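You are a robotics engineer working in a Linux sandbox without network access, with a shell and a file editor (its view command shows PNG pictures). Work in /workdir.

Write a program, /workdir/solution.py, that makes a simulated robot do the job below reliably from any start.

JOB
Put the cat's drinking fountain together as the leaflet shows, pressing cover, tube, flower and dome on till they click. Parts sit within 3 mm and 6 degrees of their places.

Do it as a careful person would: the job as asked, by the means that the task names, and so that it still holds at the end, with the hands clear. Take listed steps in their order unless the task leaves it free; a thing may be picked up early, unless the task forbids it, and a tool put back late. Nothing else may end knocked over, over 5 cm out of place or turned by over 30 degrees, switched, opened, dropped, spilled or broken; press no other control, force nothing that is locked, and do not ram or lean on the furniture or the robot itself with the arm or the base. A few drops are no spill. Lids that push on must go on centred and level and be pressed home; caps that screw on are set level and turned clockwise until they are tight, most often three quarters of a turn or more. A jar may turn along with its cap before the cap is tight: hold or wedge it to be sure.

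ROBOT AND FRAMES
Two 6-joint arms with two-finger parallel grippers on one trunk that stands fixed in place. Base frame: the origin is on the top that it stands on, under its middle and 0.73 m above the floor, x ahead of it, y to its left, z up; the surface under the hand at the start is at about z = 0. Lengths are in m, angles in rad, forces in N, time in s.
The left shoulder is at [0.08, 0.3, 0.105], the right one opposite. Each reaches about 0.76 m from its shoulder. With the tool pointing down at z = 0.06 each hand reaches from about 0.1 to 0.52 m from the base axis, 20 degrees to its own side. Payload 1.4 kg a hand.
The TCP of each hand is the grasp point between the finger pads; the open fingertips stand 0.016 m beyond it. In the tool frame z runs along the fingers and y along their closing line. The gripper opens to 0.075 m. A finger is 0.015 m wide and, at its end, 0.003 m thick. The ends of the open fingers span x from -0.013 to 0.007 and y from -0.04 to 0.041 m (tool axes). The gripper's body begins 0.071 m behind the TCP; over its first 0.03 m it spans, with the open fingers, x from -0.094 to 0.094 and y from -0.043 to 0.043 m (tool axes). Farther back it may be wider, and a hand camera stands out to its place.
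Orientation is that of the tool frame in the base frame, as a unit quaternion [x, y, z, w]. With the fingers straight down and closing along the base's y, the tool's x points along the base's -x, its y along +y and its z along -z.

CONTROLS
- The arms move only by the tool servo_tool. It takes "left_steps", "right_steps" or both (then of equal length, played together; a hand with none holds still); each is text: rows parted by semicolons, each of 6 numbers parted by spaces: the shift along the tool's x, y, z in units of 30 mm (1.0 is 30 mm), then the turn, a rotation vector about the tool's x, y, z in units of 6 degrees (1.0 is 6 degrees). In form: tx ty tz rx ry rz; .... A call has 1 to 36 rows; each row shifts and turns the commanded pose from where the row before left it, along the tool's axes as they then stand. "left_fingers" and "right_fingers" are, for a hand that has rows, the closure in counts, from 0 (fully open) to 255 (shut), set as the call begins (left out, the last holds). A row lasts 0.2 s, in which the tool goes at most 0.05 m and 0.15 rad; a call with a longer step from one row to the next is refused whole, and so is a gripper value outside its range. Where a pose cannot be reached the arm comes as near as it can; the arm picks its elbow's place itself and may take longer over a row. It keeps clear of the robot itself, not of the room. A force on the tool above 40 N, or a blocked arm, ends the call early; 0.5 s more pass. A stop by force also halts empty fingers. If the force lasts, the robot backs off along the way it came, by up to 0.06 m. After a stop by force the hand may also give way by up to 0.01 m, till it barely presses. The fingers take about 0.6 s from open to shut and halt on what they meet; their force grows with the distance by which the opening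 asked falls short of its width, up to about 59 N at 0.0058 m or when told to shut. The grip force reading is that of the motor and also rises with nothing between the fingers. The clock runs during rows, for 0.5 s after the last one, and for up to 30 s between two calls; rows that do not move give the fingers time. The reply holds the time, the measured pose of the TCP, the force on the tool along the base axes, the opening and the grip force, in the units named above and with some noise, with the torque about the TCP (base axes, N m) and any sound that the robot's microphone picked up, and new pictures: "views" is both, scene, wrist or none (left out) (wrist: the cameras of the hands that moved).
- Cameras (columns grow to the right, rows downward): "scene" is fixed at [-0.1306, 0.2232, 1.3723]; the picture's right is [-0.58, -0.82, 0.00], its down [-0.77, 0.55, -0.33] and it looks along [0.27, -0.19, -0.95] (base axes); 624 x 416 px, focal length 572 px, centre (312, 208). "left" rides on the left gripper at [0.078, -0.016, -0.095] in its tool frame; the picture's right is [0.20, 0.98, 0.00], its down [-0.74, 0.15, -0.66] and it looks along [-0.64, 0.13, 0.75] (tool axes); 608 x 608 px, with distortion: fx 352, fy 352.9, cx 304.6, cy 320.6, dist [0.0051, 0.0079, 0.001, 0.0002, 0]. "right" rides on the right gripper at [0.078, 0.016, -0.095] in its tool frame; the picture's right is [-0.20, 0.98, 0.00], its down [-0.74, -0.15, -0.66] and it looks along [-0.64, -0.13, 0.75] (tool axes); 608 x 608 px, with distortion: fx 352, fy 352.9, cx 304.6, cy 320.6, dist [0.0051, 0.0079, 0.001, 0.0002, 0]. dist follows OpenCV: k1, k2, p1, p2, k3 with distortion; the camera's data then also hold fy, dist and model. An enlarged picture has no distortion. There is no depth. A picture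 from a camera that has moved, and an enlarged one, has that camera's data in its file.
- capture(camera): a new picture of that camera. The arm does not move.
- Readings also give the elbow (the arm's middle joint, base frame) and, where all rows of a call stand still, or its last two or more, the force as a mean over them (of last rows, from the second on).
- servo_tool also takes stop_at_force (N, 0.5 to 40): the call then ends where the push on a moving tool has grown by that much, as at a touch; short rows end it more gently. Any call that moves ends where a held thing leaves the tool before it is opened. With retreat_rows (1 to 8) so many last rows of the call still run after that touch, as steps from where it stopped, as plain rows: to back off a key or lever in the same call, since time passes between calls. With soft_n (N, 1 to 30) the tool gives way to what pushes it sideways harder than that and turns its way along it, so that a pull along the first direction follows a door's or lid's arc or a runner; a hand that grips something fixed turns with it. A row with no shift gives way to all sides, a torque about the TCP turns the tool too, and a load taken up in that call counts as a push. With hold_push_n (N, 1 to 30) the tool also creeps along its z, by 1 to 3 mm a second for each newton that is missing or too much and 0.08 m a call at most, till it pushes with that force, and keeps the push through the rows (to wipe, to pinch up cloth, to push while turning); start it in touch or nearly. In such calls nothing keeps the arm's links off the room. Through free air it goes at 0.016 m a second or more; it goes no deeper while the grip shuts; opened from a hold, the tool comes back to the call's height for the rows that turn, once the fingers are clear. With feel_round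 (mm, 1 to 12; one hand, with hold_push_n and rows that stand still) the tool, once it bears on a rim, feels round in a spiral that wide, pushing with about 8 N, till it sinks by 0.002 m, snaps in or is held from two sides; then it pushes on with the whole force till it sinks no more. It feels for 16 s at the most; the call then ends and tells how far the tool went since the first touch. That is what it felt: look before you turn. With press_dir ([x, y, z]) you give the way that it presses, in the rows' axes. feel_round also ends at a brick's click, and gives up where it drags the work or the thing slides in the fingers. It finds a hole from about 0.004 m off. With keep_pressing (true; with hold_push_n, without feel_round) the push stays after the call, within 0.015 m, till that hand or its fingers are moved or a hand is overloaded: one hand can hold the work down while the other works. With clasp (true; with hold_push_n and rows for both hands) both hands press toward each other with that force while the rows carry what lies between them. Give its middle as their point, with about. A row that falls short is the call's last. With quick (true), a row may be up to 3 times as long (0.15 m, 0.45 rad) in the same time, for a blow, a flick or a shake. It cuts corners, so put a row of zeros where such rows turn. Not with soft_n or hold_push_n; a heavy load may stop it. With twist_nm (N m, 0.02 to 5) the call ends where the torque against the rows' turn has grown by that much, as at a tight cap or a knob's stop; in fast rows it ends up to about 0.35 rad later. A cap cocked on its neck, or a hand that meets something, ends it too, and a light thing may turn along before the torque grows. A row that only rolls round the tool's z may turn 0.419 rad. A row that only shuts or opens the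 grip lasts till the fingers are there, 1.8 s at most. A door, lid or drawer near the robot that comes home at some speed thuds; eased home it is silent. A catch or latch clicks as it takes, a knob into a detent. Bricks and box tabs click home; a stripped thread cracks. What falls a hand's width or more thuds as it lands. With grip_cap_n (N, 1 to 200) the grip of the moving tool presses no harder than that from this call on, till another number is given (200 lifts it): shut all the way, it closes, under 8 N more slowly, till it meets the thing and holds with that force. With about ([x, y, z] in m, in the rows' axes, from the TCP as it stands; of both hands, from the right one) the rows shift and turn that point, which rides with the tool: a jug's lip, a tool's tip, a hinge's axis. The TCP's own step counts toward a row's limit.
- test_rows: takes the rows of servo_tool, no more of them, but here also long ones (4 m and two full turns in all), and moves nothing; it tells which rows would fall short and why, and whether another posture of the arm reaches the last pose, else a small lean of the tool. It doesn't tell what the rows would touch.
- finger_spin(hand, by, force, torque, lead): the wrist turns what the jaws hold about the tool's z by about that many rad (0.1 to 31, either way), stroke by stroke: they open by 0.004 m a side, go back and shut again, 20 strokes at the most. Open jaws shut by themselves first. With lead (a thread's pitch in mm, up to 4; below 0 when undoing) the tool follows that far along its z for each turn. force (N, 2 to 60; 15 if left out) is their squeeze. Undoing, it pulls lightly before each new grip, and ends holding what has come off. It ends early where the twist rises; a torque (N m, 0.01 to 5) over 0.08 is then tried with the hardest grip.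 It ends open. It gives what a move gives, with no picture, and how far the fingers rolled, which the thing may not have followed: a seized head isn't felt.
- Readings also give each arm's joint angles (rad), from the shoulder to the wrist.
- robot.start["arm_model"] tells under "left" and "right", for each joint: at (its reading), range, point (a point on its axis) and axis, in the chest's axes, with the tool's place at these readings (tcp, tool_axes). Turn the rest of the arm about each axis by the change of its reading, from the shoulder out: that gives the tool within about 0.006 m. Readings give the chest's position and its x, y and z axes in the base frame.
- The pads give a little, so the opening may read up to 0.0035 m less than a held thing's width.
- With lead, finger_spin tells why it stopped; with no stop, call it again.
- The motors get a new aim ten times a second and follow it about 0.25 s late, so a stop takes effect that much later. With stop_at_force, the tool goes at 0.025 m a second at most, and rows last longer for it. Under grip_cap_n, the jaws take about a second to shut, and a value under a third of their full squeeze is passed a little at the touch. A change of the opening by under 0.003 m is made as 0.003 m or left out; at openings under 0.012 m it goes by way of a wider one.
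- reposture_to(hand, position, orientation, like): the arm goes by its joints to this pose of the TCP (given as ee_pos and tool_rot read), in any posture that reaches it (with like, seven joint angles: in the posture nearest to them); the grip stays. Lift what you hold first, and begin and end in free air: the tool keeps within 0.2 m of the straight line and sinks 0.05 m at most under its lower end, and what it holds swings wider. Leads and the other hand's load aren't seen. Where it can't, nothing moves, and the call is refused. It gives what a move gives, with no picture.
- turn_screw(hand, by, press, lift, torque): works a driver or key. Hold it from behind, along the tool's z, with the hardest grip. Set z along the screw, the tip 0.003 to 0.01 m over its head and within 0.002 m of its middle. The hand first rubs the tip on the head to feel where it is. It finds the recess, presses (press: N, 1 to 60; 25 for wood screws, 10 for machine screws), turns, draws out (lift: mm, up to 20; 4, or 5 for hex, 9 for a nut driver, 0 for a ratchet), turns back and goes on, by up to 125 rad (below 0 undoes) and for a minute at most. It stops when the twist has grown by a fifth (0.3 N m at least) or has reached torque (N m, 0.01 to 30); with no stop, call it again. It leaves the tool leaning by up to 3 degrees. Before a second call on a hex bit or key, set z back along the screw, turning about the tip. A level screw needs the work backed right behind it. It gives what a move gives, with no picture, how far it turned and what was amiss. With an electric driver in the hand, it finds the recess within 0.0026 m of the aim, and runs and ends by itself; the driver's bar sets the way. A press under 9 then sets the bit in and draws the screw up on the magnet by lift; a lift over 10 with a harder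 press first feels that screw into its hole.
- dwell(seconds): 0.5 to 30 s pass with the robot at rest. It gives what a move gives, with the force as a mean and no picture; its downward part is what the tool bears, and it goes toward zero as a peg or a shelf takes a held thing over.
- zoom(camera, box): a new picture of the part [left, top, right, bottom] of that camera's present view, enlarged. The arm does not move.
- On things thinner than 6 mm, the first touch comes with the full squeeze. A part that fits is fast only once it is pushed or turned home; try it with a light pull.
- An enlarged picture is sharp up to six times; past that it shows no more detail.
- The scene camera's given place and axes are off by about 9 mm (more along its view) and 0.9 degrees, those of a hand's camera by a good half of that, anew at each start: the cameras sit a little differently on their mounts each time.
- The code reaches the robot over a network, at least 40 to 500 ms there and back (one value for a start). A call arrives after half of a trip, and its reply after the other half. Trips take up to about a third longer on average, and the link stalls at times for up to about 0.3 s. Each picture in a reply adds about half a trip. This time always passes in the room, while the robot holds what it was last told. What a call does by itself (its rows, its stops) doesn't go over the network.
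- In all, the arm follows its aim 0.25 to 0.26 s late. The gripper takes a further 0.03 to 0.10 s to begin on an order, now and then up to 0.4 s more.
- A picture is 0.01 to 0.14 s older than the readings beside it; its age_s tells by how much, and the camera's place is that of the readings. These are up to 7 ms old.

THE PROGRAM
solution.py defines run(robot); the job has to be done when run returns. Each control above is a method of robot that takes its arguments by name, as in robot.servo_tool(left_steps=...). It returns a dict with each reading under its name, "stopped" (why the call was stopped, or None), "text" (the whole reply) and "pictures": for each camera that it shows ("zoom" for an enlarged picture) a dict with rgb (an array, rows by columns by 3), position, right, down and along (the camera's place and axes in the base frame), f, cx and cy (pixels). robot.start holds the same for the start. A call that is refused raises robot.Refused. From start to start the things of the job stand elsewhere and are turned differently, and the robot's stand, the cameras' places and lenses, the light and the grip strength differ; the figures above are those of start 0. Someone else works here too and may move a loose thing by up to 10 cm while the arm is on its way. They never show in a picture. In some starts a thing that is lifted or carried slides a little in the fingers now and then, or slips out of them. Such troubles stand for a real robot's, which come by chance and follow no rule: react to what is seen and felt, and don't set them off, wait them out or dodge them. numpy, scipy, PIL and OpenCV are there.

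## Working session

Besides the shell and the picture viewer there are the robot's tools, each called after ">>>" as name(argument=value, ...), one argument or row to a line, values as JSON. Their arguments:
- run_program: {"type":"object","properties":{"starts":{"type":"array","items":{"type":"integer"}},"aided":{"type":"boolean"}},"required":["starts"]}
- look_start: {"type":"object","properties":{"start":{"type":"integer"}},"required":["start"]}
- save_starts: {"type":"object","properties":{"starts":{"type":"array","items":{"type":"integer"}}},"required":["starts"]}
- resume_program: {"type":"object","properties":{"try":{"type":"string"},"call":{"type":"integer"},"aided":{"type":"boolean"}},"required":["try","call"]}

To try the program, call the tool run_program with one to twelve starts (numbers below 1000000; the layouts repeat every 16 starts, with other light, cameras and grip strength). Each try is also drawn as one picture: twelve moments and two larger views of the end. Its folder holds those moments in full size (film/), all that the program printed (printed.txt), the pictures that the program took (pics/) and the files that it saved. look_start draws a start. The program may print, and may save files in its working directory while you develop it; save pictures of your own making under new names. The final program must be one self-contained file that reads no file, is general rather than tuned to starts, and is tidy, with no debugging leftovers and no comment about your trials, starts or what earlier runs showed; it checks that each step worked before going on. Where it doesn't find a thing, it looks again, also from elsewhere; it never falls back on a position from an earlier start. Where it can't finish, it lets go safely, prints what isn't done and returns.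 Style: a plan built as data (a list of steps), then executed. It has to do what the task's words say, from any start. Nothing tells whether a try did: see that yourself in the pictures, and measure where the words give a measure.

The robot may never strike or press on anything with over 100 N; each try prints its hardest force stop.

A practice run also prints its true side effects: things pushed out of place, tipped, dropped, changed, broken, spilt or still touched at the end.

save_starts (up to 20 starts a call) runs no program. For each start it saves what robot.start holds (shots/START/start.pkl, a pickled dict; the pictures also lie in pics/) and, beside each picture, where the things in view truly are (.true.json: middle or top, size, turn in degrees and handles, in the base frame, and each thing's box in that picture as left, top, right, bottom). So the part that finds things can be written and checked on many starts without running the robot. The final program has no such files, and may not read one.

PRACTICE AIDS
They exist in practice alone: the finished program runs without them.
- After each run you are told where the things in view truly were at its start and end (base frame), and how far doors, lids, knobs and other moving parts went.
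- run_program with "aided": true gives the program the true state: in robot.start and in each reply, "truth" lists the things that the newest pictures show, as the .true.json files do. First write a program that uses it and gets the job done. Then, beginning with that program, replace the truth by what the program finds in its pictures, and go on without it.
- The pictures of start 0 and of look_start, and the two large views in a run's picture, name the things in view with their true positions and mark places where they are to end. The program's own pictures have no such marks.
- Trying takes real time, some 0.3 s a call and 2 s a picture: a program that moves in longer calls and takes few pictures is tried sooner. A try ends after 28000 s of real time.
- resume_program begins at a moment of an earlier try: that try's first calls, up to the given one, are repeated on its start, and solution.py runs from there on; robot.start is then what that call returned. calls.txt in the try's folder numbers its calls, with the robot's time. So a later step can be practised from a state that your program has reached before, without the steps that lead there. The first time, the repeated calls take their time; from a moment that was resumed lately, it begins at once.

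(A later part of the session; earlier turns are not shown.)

View /workdir/pics/a.png

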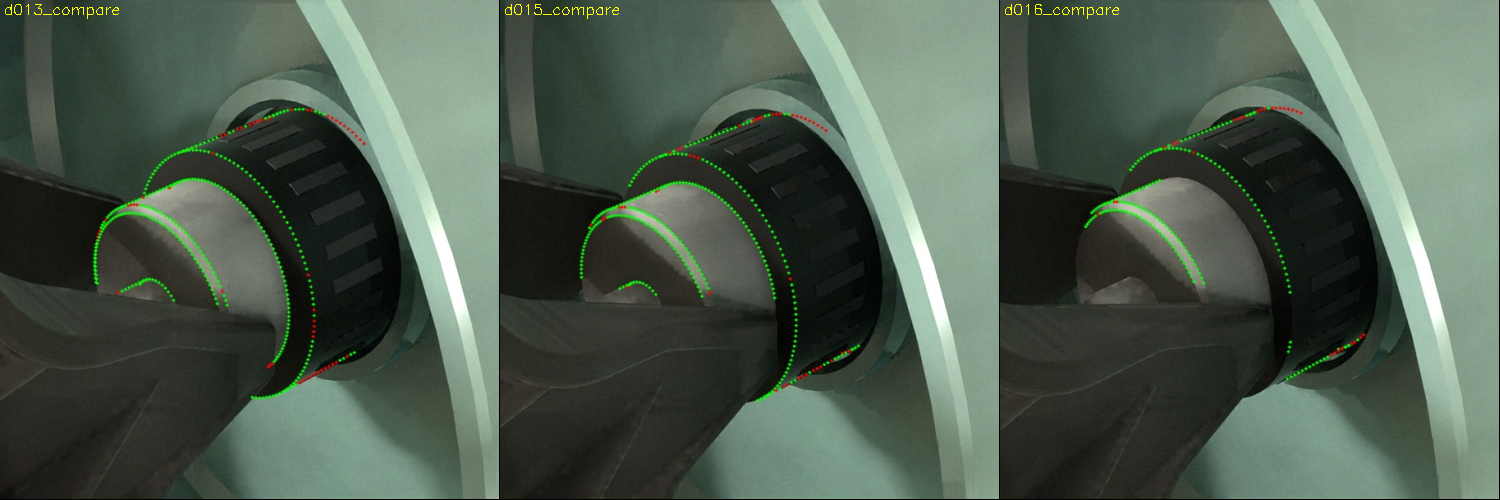

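```bash
cd /workdir && wc -l src/* dev/*.py && cat src/00_head.py src/10_shape.py src/15_parts.py
```

```text
    82 src/00_head.py
   150 src/10_shape.py
    48 src/15_parts.py
   142 src/20_view.py
   117 src/25_fit.py
   350 src/30_arm.py
   185 src/40_find.py
   169 src/45_room.py
   110 src/50_space.py
   174 src/55_scout.py
   237 src/60_handle.py
   194 src/70_build.py
    15 dev/base.py
    38 dev/cal.py
    32 dev/exp.py
    49 dev/geo.py
    29 dev/kin.py
    23 dev/lg.py
  1958 dev/lib.py
    10 dev/mont.py
    60 dev/rec.py
    37 dev/rep.py
     8 dev/show.py
    18 dev/syn.py
    20 dev/t1.py
    37 dev/t10.py
    38 dev/t11.py
    24 dev/t11b.py
     8 dev/t12.py
     9 dev/t13.py
    21 dev/t14.py
    31 dev/t15.py
    14 dev/t16.py
    13 dev/t17.py
    34 dev/t18.py
     6 dev/t19.py
    13 dev/t2.py
    11 dev/t20.py
     8 dev/t21.py
    18 dev/t22.py
    11 dev/t23.py
    27 dev/t24.py
    16 dev/t25.py
    21 dev/t26.py
    22 dev/t27.py
    19 dev/t28.py
     9 dev/t29.py
    13 dev/t3.py
    55 dev/t4.py
    13 dev/t5.py
    16 dev/t6.py
     8 dev/t7.py
    17 dev/t8.py
    36 dev/t9.py
    21 dev/x1.py
    12 dev/x2.py
    24 dev/x3.py
  4880 total
"""Puts the cat's drinking fountain together, part by part, as its leaflet shows.

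The parts are found and measured in the hand cameras' pictures by fitting edge models
to them. Each part is picked up, measured again in the fingers, lined up over its seat,
set or pressed down and then checked. Lengths are in metres unless marked as mm.
"""
from contextlib import suppress
from dataclasses import dataclass, replace
from functools import cached_property, lru_cache
from itertools import islice

import cv2
import numpy as np
from scipy.ndimage import median_filter
from scipy.optimize import least_squares
from scipy.sparse.csgraph import dijkstra
from scipy.spatial import ConvexHull, cKDTree
from scipy.spatial.transform import Rotation

MM = 0.001
DEG = np.pi / 180
X, Y, Z = np.eye(3)


# ---------------------------------------------------------------- poses

def turn(vector):
    return cv2.Rodrigues(np.asarray(vector, float))[0]


def turn_vector(rotation):
    return Rotation.from_matrix(rotation).as_rotvec()


def frame(position=(0, 0, 0), rotation=np.eye(3)):
    pose = np.eye(4)
    pose[:3, :3], pose[:3, 3] = rotation, position
    return pose


def inverse(pose):
    return frame(-pose[:3, :3].T @ pose[:3, 3], pose[:3, :3].T)


def carry(pose, points):
    return np.asarray(points) @ pose[:3, :3].T + pose[:3, 3]


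def unit(vector):
    return vector / (np.linalg.norm(vector, axis=-1, keepdims=True) + 1e-12)


def angle(a, b):
    return np.arctan2(np.linalg.norm(np.cross(a, b)), np.dot(a, b))


def swing(a, b):
    """The shortest rotation that takes direction a to direction b."""
    return turn(unit(np.cross(a, b)) * angle(a, b))


def nudged(pose, step):
    """The pose shifted by step[:3] and turned in place by step[3:], in the outer axes."""
    return frame(pose[:3, 3] + step[:3], turn(step[3:]) @ pose[:3, :3])


def shifted(pose, shift):
    return frame(pose[:3, 3] + shift, pose[:3, :3])


def between(a, b):
    """The step that nudges pose a to pose b."""
    return np.r_[b[:3, 3] - a[:3, 3], turn_vector(b[:3, :3] @ a[:3, :3].T)]


def blend(a, b, share):
    return nudged(a, between(a, b) * share)


def polar(radius, angles):
    return np.stack([radius * np.cos(angles), radius * np.sin(angles)], -1)


# ---------------------------------------------------------------- shapes of things

def along(line, spacing):
    """Evenly spaced points of a chain of straight pieces, each followed by its tangent."""
    pieces = np.diff(line, axis=0)
    ends = np.r_[0, np.cumsum(np.linalg.norm(pieces, axis=1))]
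    count = max(2, int(ends[-1] / spacing))
    at = (np.arange(count) + 0.5) / count * ends[-1]
    piece = np.searchsorted(ends, at) - 1
    tangents = unit(pieces)[piece]
    return np.c_[line[piece] + tangents * (at - ends[piece])[:, None], tangents]


def around(radius, z, spacing):
    """Evenly spaced points of a level circle, each followed by its tangent."""
    a = np.linspace(0, 2 * np.pi, max(24, int(2 * np.pi * radius / spacing)), endpoint=False)
    return np.c_[polar(radius, a), 0 * a + z, polar(1, a + np.pi / 2), 0 * a]


class Raster:
    """A filled polygon (mm), a little shrunk, for quick inside tests."""
    CELL = 0.2

    def __init__(self, polygon):
        self.low = polygon.min(0) - 1
        size = ((polygon.max(0) + 1 - self.low) / self.CELL).astype(int) + 1
        cells = np.zeros(size[::-1], np.uint8)
        cv2.fillPoly(cells, [np.round((polygon - self.low) / self.CELL).astype(np.int32)], 1)
        self.cells = cv2.erode(cells, np.ones((5, 5), np.uint8)).astype(bool)

    def holds(self, a, b):
        column = np.clip((a - self.low[0]) / self.CELL + 0.5, 0, self.cells.shape[1] - 1)
        row = np.clip((b - self.low[1]) / self.CELL + 0.5, 0, self.cells.shape[0] - 1)
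        return self.cells[row.astype(int), column.astype(int)]


class Shape:
    """A rigid thing, given in mm, with its origin under its middle and z up.

    profile: closed outline (radius, z) of the turned body; faint: the indices of its corners
    that show no edge; slabs: upright prisms (polygon, bottom, top); marks: further lines;
    fold: how often the shape repeats in a full turn (0: it is round).
    """

    def __init__(self, profile=(), faint=(), slabs=(), marks=(), fold=0, either_end=False):
        self.fold = fold
        self.profile = np.array(profile, float).reshape(-1, 2)
        self.rings = [p for i, p in enumerate(self.profile) if p[0] > 0 and i not in faint]
        self.body = None
        if len(self.profile):
            self.body = Raster(np.where(self.profile == 0, [-1, 0], self.profile))
        self.slabs = [(Raster(np.array(p, float)), low, top) for p, low, top in slabs]
        self.lines = [np.array(mark, float) for mark in marks]
        for polygon, low, top in slabs:
            loop = np.vstack([polygon, polygon[:1]])
            self.lines += [np.c_[loop, np.full(len(loop), z)] for z in (low, top)]
            sides = unit(np.diff(loop, axis=0))
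            sharp = np.sum(sides * np.roll(sides, 1, 0), 1) < 0.5
            self.lines += [np.array([[*p, low], [*p, top]]) for p in loop[:-1][sharp]]
        corners = [around(r, z, 100)[:, :3] for r, z in self.profile] + self.lines
        self.corners = np.vstack(corners) * MM
        self.radius = np.linalg.norm(self.corners[:, :2], axis=1).max()
        self.height = self.corners[:, 2].max()
        self.flips = [np.eye(4)] + [frame(self.height * Z, turn(np.pi * X))] * either_end
        self.spacing = np.clip(self.radius / MM / 22, 0.7, 6)
        self.fixed_edges = np.vstack([along(line, self.spacing) for line in self.lines]
                                     + [around(r, z, self.spacing) for r, z in self.rings])
        self.skin = self._skin(min(3.0, 2 * self.spacing)) * MM

    def _skin(self, spacing):
        """Points all over its surface."""
        points = [self.fixed_edges[:, :3]]
        if self.body:
            outline = along(np.vstack([self.profile, self.profile[:1]]), spacing)
            points += [around(r, z, spacing)[:, :3] for r, z in outline[:, :2]]
        for raster, low, top in self.slabs:
            cells = np.argwhere(raster.cells[::15, ::15])[:, ::-1] * 15 * raster.CELL + raster.low
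            points += [np.c_[cells, np.full(len(cells), z)] for z in (low, top)]
        return np.vstack(points)

    def edges(self, eye):
        """Points and tangents of all edges and of the outlines as seen from eye."""
        eye = eye / MM
        edges = [self.fixed_edges]
        for (r0, z0), (r1, z1) in zip(self.profile, np.roll(self.profile, -1, 0)):
            if z1 - z0 < 1.4 or r0 == 0:
                continue
            cosine = (r0 + (r1 - r0) / (z1 - z0) * (eye[2] - z0)) / (np.hypot(*eye[:2]) + 1e-9)
            if abs(cosine) < 1:
                for a in np.arctan2(eye[1], eye[0]) + np.arccos(cosine) * np.array([-1, 1]):
                    side = np.array([[*polar(r0, a), z0], [*polar(r1, a), z1]])
                    edges.append(along(side, self.spacing))
        edges = np.vstack(edges)
        return edges[:, :3] * MM, edges[:, 3:]

    def holds(self, points):
        x, y, z = np.moveaxis(points / MM, -1, 0)
        inside = self.body.holds(np.hypot(x, y), z) if self.body else np.zeros(x.shape, bool)
        for raster, low, top in self.slabs:
            level = (z > low + 0.2) & (z < top - 0.2)
            inside[level] |= raster.holds(x[level], y[level])
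        return inside

    def hides(self, points, eye):
        """Which of the points lie behind this shape as seen from eye (all in its own frame)."""
        rays = eye - points
        with np.errstate(divide="ignore", invalid="ignore"):
            a = (self.corners.min(0) - points) / rays
            b = (self.corners.max(0) - points) / rays
        first = np.clip(np.nanmax(np.minimum(a, b), 1), 0, 1)
        last = np.clip(np.nanmin(np.maximum(a, b), 1), 0, 1)
        near = last > first
        shares = first[near, None] + (last - first)[near, None] * np.linspace(0, 1, 64)
        hidden = np.zeros(len(points), bool)
        hidden[near] = self.holds(points[near, None] + shares[..., None] * rays[near, None]).any(1)
        return hidden



class Block:
    """A convex body, given by its corners in mm."""

    def __init__(self, corners):
        self.hull = ConvexHull(np.array(corners) * MM)
        self.faces = np.unique(self.hull.equations.round(6), axis=0)

    def distance(self, points):
        return (points @ self.faces[:, :3].T + self.faces[:, 3]).max(-1)

    def skin(self, spacing):
        """Points all over its surface."""
        points = []
        for corners in self.hull.points[self.hull.simplices]:
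            n = int(np.ptp(corners, axis=0).max() / spacing) + 1
            shares = np.array([(i, j, n - i - j) for i in range(n + 1) for j in range(n + 1 - i)])
            points.append(shares @ corners / n)
        points = np.vstack([self.hull.points, *points])
        return points[np.unique(np.round(points / spacing), axis=0, return_index=True)[1]]

    def hides(self, points, eye):
        outside = points @ self.faces[:, :3].T + self.faces[:, 3]
        change = (eye - points) @ self.faces[:, :3].T
        shares = -outside / np.where(np.abs(change) < 1e-12, 1e-12, change)
        first = np.where(change < 0, shares, 0).max(1, initial=0)
        return first < np.where(change >= 0, shares, 1).min(1, initial=1)


def box(xs, ys, zs):
    return Block([(x, y, z) for x in xs for y in ys for z in zs])

def spun(polygon, count, first=0.0):
    """Copies of a flat polygon, turned evenly about the origin."""
    return [np.array(polygon) @ turn(Z * (first + 2 * np.pi * k / count))[:2, :2].T
            for k in range(count)]


def bar(start, end, width):
    return [(start, -width / 2), (end, -width / 2), (end, width / 2), (start, width / 2)]


def arc(radius, least_x, count):
    return polar(radius, np.linspace(-1, 1, count) * np.arccos(least_x / radius))


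PETAL = [(11, -4.5), (22, -10.5), (31, -9.5), (37, -4), (37, 4), (31, 9.5), (22, 10.5), (11, 4.5)]
FILTER_OFFSET = 37.0        # from the fountain's axis to the middle of a filter
HALF_RING = np.vstack([arc(70.5, 3.8, 25), arc(21.2, 3.8, 13)[::-1]]) - [FILTER_OFFSET, 0]

BOARD_TOP = 9 * MM

SHAPES = {
    "board": Shape(slabs=[(bar(-165, 165, 740), 0, 9)], fold=2),
    "holder": Shape([(5.3, 0), (13, 0), (13, 8), (6.3, 8), (5.3, 7)], faint=(0, 4)),
    "peg": Shape([(0, 0), (4.3, 0), (4.3, 12.5), (3.5, 14), (0, 14)], faint=(2,)),
    "basin": Shape([(0, 0), (89, 0), (90, 2), (90, 76), (85.8, 76), (85, 61.7), (78.7, 61.7),
                    (78, 13), (74.5, 9), (26.2, 8.5), (26.2, 14.5), (22.2, 14.5), (22.2, 8.5), (0, 8.5)],
                   faint=(2, 7, 8)),
    "pump": Shape([(0, 0), (21, 1.4), (21, 26), (12.5, 26), (12.5, 29), (10.2, 29), (10.2, 26),
                   (7.1, 26), (5.55, 24.5), (5.55, 11), (0, 11)], faint=(7, 9)),
    "impeller": Shape([(0, 0), (4.3, 0), (5.15, 0.6), (5.15, 14.1), (9, 14.1), (9, 15.65),
                       (3, 15.65), (3, 24.25), (0, 24.25)], faint=(3, 6),
                      slabs=[(vane, 15.65, 23.6) for vane in spun(bar(3, 8.95, 1.25), 6)], fold=6),
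    "cover": Shape([(0, 0), (16.5, 0), (16.5, 13), (15.5, 14), (5, 14), (5, 22.5), (4, 24),
                    (2.9, 24), (0, 24)], faint=(5,)),
    "foam ring": Shape([(23, 0), (29, 0), (29, 19), (21.6, 19), (21.6, 1.4)], faint=(0,)),
    "tube": Shape([(5, 0), (8, 0), (8, 58), (5, 58)], either_end=True),
    "dish": Shape([(9.4, 0), (74, 0), (74, 12), (83.5, 12), (83.5, 14), (73, 14), (72, 3.5),
                   (19, 3.5), (19, 25), (9.4, 25)],
                  slabs=[(wall, 3.5, 12) for wall in spun(bar(19, 72, 3), 2, 90 * DEG)], fold=2),
    "filter": Shape(slabs=[(HALF_RING, 0, 6), (bar(6, 10, 23.5), 6, 20)], fold=1),
    "plate": Shape([(9.25, 7), (82, 7), (82, 0), (84, 0), (84, 7), (90, 7), (90, 10), (17, 10),
                    (17, 24), (9.25, 24)]),
    "flower": Shape([(5, 0), (12, 0), (12, 26), (5, 26)],
                    slabs=[(petal, 9.3, 11.3) for petal in spun(PETAL, 6)], fold=6),
    "dome": Shape([(0, 0), (16, 0), (16, 9), (15.4, 10.8), (12.8, 13.6), (7, 17), (0, 18)],
                  faint=(2, 4, 5)),
}
```

```bash
cd /workdir && cat src/20_view.py src/25_fit.py
```

```text
# ---------------------------------------------------------------- pictures and model fitting

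class Camera:
    """A pinhole camera at a pose, with the bodies that stand in its way."""

    def __init__(self, picture):
        self.f = float(picture["f"])
        self.centre = np.array([picture["cx"], picture["cy"]]) - 0.5
        self.size = np.array(np.shape(picture["rgb"])[1::-1])
        self.pose, self.blockers = np.eye(4), []

    @property
    def eye(self):
        return self.pose[:3, 3]

    def project(self, points):
        local = (points - self.eye) @ self.pose[:3, :3]
        return self.centre + self.f * local[..., :2] / np.maximum(local[..., 2:], 0.01)

    def rays(self, pixels):
        flat = (np.asarray(pixels) - self.centre) / self.f
        return np.concatenate([flat, np.ones_like(flat[..., :1])], -1) @ self.pose[:3, :3].T

    def contains(self, pixels, margin=4):
        return np.all((pixels > margin) & (pixels < self.size - 1 - margin), -1)

    def hidden(self, points, others=()):
        hidden = ~self.contains(self.project(points))
        for shape, pose in [*others, *self.blockers]:
            back = inverse(pose)
            hidden[~hidden] = shape.hides(carry(back, points[~hidden]), carry(back, self.eye))
        return hidden

    def visible_edges(self, shape, pose, others=()):
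        """The edge points and tangents of a shape, in its own frame, that are in plain view."""
        points, tangents = shape.edges(carry(inverse(pose), self.eye))
        seen = ~self.hidden(carry(pose, points), [(shape, pose), *others])
        return points[seen], tangents[seen]

    def share_seen(self, shape, pose, others):
        """How much of what a shape turns toward the camera is not hidden by anything else."""
        points = shape.edges(carry(inverse(pose), self.eye))[0]
        points = points[::len(points) // 90 + 1]
        points = carry(pose, points[~shape.hides(points, carry(inverse(pose), self.eye))])
        return np.mean(~self.hidden(points, [other for other in others if other[0] is not shape]))

    def edge_normals(self, points, tangents):
        along = self.project(points + tangents * 1e-4) - self.project(points)
        return unit(along[..., ::-1] * [-1, 1])


class View(Camera):
    """One picture, and the edges that it shows."""
    BINS = 8

    def __init__(self, picture):
        super().__init__(picture)
        self.rgb = np.asarray(picture["rgb"], np.uint8)
        if "dist" in picture:
            lens, ideal = np.eye(3), np.diag([self.f, self.f, 1.0])
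            lens[0, 0], lens[1, 1] = self.f, picture.get("fy", self.f)
            lens[:2, 2] = ideal[:2, 2] = self.centre
            maps = cv2.initUndistortRectifyMap(lens, np.asarray(picture["dist"], float), None,
                                               ideal, tuple(map(int, self.size)), cv2.CV_32FC1)
            self.rgb = cv2.remap(self.rgb, *maps, cv2.INTER_CUBIC, borderMode=cv2.BORDER_REPLICATE)
        self._find_edges(0.8 if "dist" in picture else 1.2)

    def _find_edges(self, blur):
        image = cv2.GaussianBlur(self.rgb.astype(np.float32), (0, 0), blur)
        grey = image.mean(2)
        layers = np.dstack([grey, 0.5 * (image[..., 0] - image[..., 2])])
        gx, gy = (cv2.Scharr(layers, cv2.CV_32F, *d, scale=1 / 32) for d in ((1, 0), (0, 1)))
        xx, yy, xy = (gx * gx).sum(2), (gy * gy).sum(2), (gx * gy).sum(2)
        strength = np.sqrt(xx + yy)
        heading = 0.5 * np.arctan2(2 * xy, xx - yy)
        relative = strength / np.sqrt(cv2.GaussianBlur(grey, (0, 0), 3) + 10)
        level = 100 * relative / (np.percentile(relative[grey < 250], 30) + 0.002)
        level = np.minimum(level, 30000)
        found = cv2.Canny((level * np.cos(heading)).astype(np.int16),
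                          (level * np.sin(heading)).astype(np.int16), 330, 600, L2gradient=True)
        found[:3], found[-3:], found[:, :3], found[:, -3:] = 0, 0, 0, 0
        rows, columns = np.nonzero(found)
        self.headings = heading[rows, columns]
        normals = polar(1, self.headings)
        pixels = np.c_[columns, rows].astype(np.float32)
        before, low, middle, high, after = (sample(strength, pixels + k * normals)
                                            for k in (-2.7 * blur, -1, 0, 1, 2.7 * blur))
        peak = np.clip(0.5 * (high - low) / np.maximum(2 * middle - low - high, 1e-6), -0.7, 0.7)
        crisp = np.minimum(before, after) < 0.42 * middle
        self.edge_points = (pixels + peak[:, None] * normals)[crisp]
        self.headings = self.headings[crisp]
        self.contrasts = relative[rows, columns][crisp]
        faintness = np.maximum(-np.log2(self.contrasts), 0) * blur
        self.edge_tree = cKDTree(np.c_[self.edge_points, polar(3, 2 * self.headings), faintness])

    @cached_property
    def gaps(self):
        """For each direction, every pixel's distance to the next edge that runs that way."""
        gaps = np.empty((self.BINS, *self.size[::-1]), np.float32)
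        for k in range(self.BINS):
            alike = np.cos(2 * (self.headings - k * np.pi / self.BINS)) > np.cos(48 * DEG)
            alike &= self.contrasts > 0.25
            empty = np.ones(self.size[::-1], np.uint8)
            columns, rows = np.round(self.edge_points[alike]).astype(int).T
            empty[rows, columns] = 0
            gaps[k] = cv2.distanceTransform(empty, cv2.DIST_L2, 3)
        return gaps

    @cached_property
    def free(self):
        """For each pixel: 0 where the hand hides the room, rising to 1 well inside the rest."""
        columns, rows = (np.arange(0, size, 8) + 3.5 for size in self.size)
        pixels = np.stack(np.meshgrid(columns, rows), -1).reshape(-1, 2)
        seen = ~self.hidden(self.eye + 0.3 * self.rays(pixels)).reshape(len(rows), len(columns))
        inside = cv2.distanceTransform(seen.astype(np.uint8), cv2.DIST_L2, 3)
        return cv2.resize(np.clip(inside / 4 - 0.3, 0, 1), tuple(map(int, self.size))) ** 3

    def match(self, points, tangents):
        """For edge points in the room: the offset (px) to the nearest like edge in the picture,
        the distance to it, and how the offset changes as the point moves."""
        pixels, normals = self.project(points), self.edge_normals(points, tangents)
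        headings = np.arctan2(normals[:, 1], normals[:, 0])
        _, nearest = self.edge_tree.query(np.c_[pixels, polar(3, 2 * headings), 0 * headings])
        apart = self.edge_points[nearest] - pixels
        offsets = np.sum(apart * normals, 1)
        aside = np.abs(apart[:, 0] * normals[:, 1] - apart[:, 1] * normals[:, 0])
        distance = np.hypot(offsets, np.maximum(aside - 1.5, 0))
        distance = np.hypot(distance, np.maximum(1.8 - 6 * self.contrasts[nearest], 0))
        distance[np.cos(2 * (self.headings[nearest] - headings)) < 0.6] += 50
        depth = (points - self.eye) @ self.pose[:3, 2]
        slope = np.c_[self.f * normals, -np.sum((pixels - self.centre) * normals, 1)]
        return offsets, distance, slope / depth[:, None] @ self.pose[:3, :3].T


def sample(image, pixels):
    """Interpolated values of an image at the given (column, row) places."""
    count = len(pixels)
    padded = np.resize(np.asarray(pixels, np.float32), (count // 1000 + 1, 1000, 2))
    values = cv2.remap(image, padded, None, cv2.INTER_LINEAR, borderMode=cv2.BORDER_REPLICATE)
    return values.reshape(-1, *image.shape[2:])[:count]


@dataclass
class Fit:
    pose: np.ndarray
    support: float          # the share of the expected edges that the pictures show
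    count: int              # how many edge points were expected in view
    doubt: np.ndarray       # covariance of the pose


def doubt_of(shift, tilt, spin=0.0, axes=np.eye(3), pivot=(0, 0, 0)):
    """The covariance of a pose: it may shift along the room's axes, and tilt and spin about
    its own, round a point of its own."""
    spreads = np.r_[np.broadcast_to(shift, 3), np.broadcast_to(tilt, 2), spin] + 2e-5
    effect = np.eye(6)
    effect[:3, 3:], effect[3:, 3:] = np.cross(axes @ pivot, axes.T).T, axes
    return effect @ np.diag(spreads ** 2) @ effect.T


def doubt_along(axes, shifts, turns, lever=(0, 0, 0)):
    """The covariance of a pose that may shift along the given axes, and turn about them round
    a point at the end of the lever."""
    effect = np.kron(np.eye(2), axes)
    effect[:3, 3:] = np.cross(lever, axes.T).T
    return effect @ np.diag(np.r_[shifts, turns] ** 2) @ effect.T


def root(matrix):
    """The symmetric square root of a covariance or of its inverse."""
    values, vectors = np.linalg.eigh(matrix)
    return vectors * np.sqrt(np.maximum(values, 0)) @ vectors.T


def grain(view, pose):
    """How many pixels a model's edge may be off: one, or more where the picture is very fine."""
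    return max(1.0, 0.13 * MM * view.f / np.linalg.norm(pose[:3, 3] - view.eye))


def edge_terms(view, points, tangents, pose):
    """Offsets and distances of model edges from the picture's, in grains; their slopes by the
    pose; and how much each point counts, which is less where its edge is seen end on."""
    placed, tangents = carry(pose, points), tangents @ pose[:3, :3].T
    offsets, distance, slope = (term / grain(view, pose) for term in view.match(placed, tangents))
    counts = 1 - np.sum(tangents * unit(placed - view.eye), 1) ** 2
    return offsets, distance, np.c_[slope, np.cross(placed - pose[:3, 3], slope)], counts


def refine(views, shape, pose, prior, doubt, others=(), reach=5.0):
    """Pulls the model's edges onto the nearest edges of the pictures."""
    belief = np.linalg.inv(doubt)
    for k, width in enumerate(np.r_[np.geomspace(reach, 1.5, 7), 1.5, 1.5]):
        if k % 4 == 0:
            edges = [view.visible_edges(shape, pose, others) for view in views]
            if sum(len(points) for points, _ in edges) < 12:
                return Fit(pose, 0.0, 0, doubt)
        terms = [edge_terms(view, *seen, pose) for view, seen in zip(views, edges) if len(seen[0])]
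        offsets, distance, slope, counts = map(np.concatenate, zip(*terms))
        weights = counts * np.maximum(1 - (distance / width) ** 2, 0) ** 2
        weights *= min(1, 60 / (weights.sum() + 1)) / (0.3 * width) ** 2
        knowledge = belief + slope.T @ (slope * weights[:, None])
        pull = slope.T @ (weights * offsets) + belief @ between(pose, prior)
        pose = nudged(pose, np.linalg.solve(knowledge, pull))
    support = np.sum(counts * np.exp(-0.5 * distance ** 2)) / (counts.sum() + 5)
    return Fit(pose, float(support), counts.sum(), np.linalg.inv(knowledge))


def search(view, shape, prior, doubt, others=(), keep=4, draws=1200):
    """Likely poses within the doubt round the prior, found by a swarm of trial poses."""
    random = np.random.default_rng(0)
    points, tangents = view.visible_edges(shape, prior, others)
    if len(points) < 12:
        return []
    _, _, slope, counts = edge_terms(view, points, tangents, prior)
    chosen = np.argsort(random.exponential(size=len(counts)) / (counts + 1e-6))[:130]
    points, tangents, slope = points[chosen], tangents[chosen], slope[chosen]
    sensitivity, belief = slope.T @ slope / len(points), np.linalg.inv(doubt)
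    normals = view.edge_normals(carry(prior, points), tangents @ prior[:3, :3].T)
    bins = np.round(np.arctan2(normals[:, 1], normals[:, 0]) / np.pi * View.BINS).astype(int) % View.BINS
    arms, pixel = points @ prior[:3, :3].T, grain(view, prior)
    steps = random.standard_normal((draws, 6)) @ root(doubt)
    widest = np.clip(np.sqrt(np.trace(sensitivity @ doubt)) / 3, 2.5, 14)
    for width in np.geomspace(widest, 1.8, 5):
        turns = Rotation.from_rotvec(steps[:, 3:]).as_matrix()
        pixels = view.project(arms @ turns.transpose(0, 2, 1) + (prior[:3, 3] + steps[:, :3])[:, None])
        columns, rows = np.moveaxis(np.clip(pixels + 0.5, 0, view.size - 1).astype(int), -1, 0)
        scores = np.mean(np.exp(-0.5 * (view.gaps[bins, rows, columns] / width / pixel) ** 2), 1)
        scores -= 0.004 * np.sum(steps @ belief * steps, 1)
        best = steps[np.argsort(-scores)[:draws // 12]]
        jitter = root(np.linalg.inv(sensitivity / (0.4 * width) ** 2 + 4 * belief))
        steps = np.repeat(best, 12, 0)
        steps = np.vstack([best, steps + random.standard_normal(steps.shape) @ jitter])
    found = []
    for step in best:
        if all((step - other) @ sensitivity @ (step - other) > 2.5 ** 2 for other in found):
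            found.append(step)
    return [nudged(prior, step) for step in found[:keep]]


def locate(views, shape, prior, doubt, others=(), keep=4):
    """The best fit of a shape within the doubt round the prior; the first view leads."""
    starts = search(views[0], shape, prior, doubt, others, keep) or [prior]
    fits = [refine(views, shape, start, prior, doubt, others) for start in starts]
    belief = np.linalg.inv(doubt)

    def merit(fit):
        step = between(prior, fit.pose)
        return fit.support - 0.004 * step @ belief @ step
    return max(fits, key=merit)


def fuse(prior, doubt, fits):
    """The pose that agrees best with several independent fits."""
    weights = [np.linalg.inv(fit.doubt) for fit in fits]
    knowledge = np.linalg.inv(doubt) + sum(weights)
    pull = sum(weight @ between(prior, fit.pose) for weight, fit in zip(weights, fits))
    return Fit(nudged(prior, np.linalg.solve(knowledge, pull)),
               np.mean([fit.support for fit in fits]), np.mean([fit.count for fit in fits]),
               np.linalg.inv(knowledge))
```

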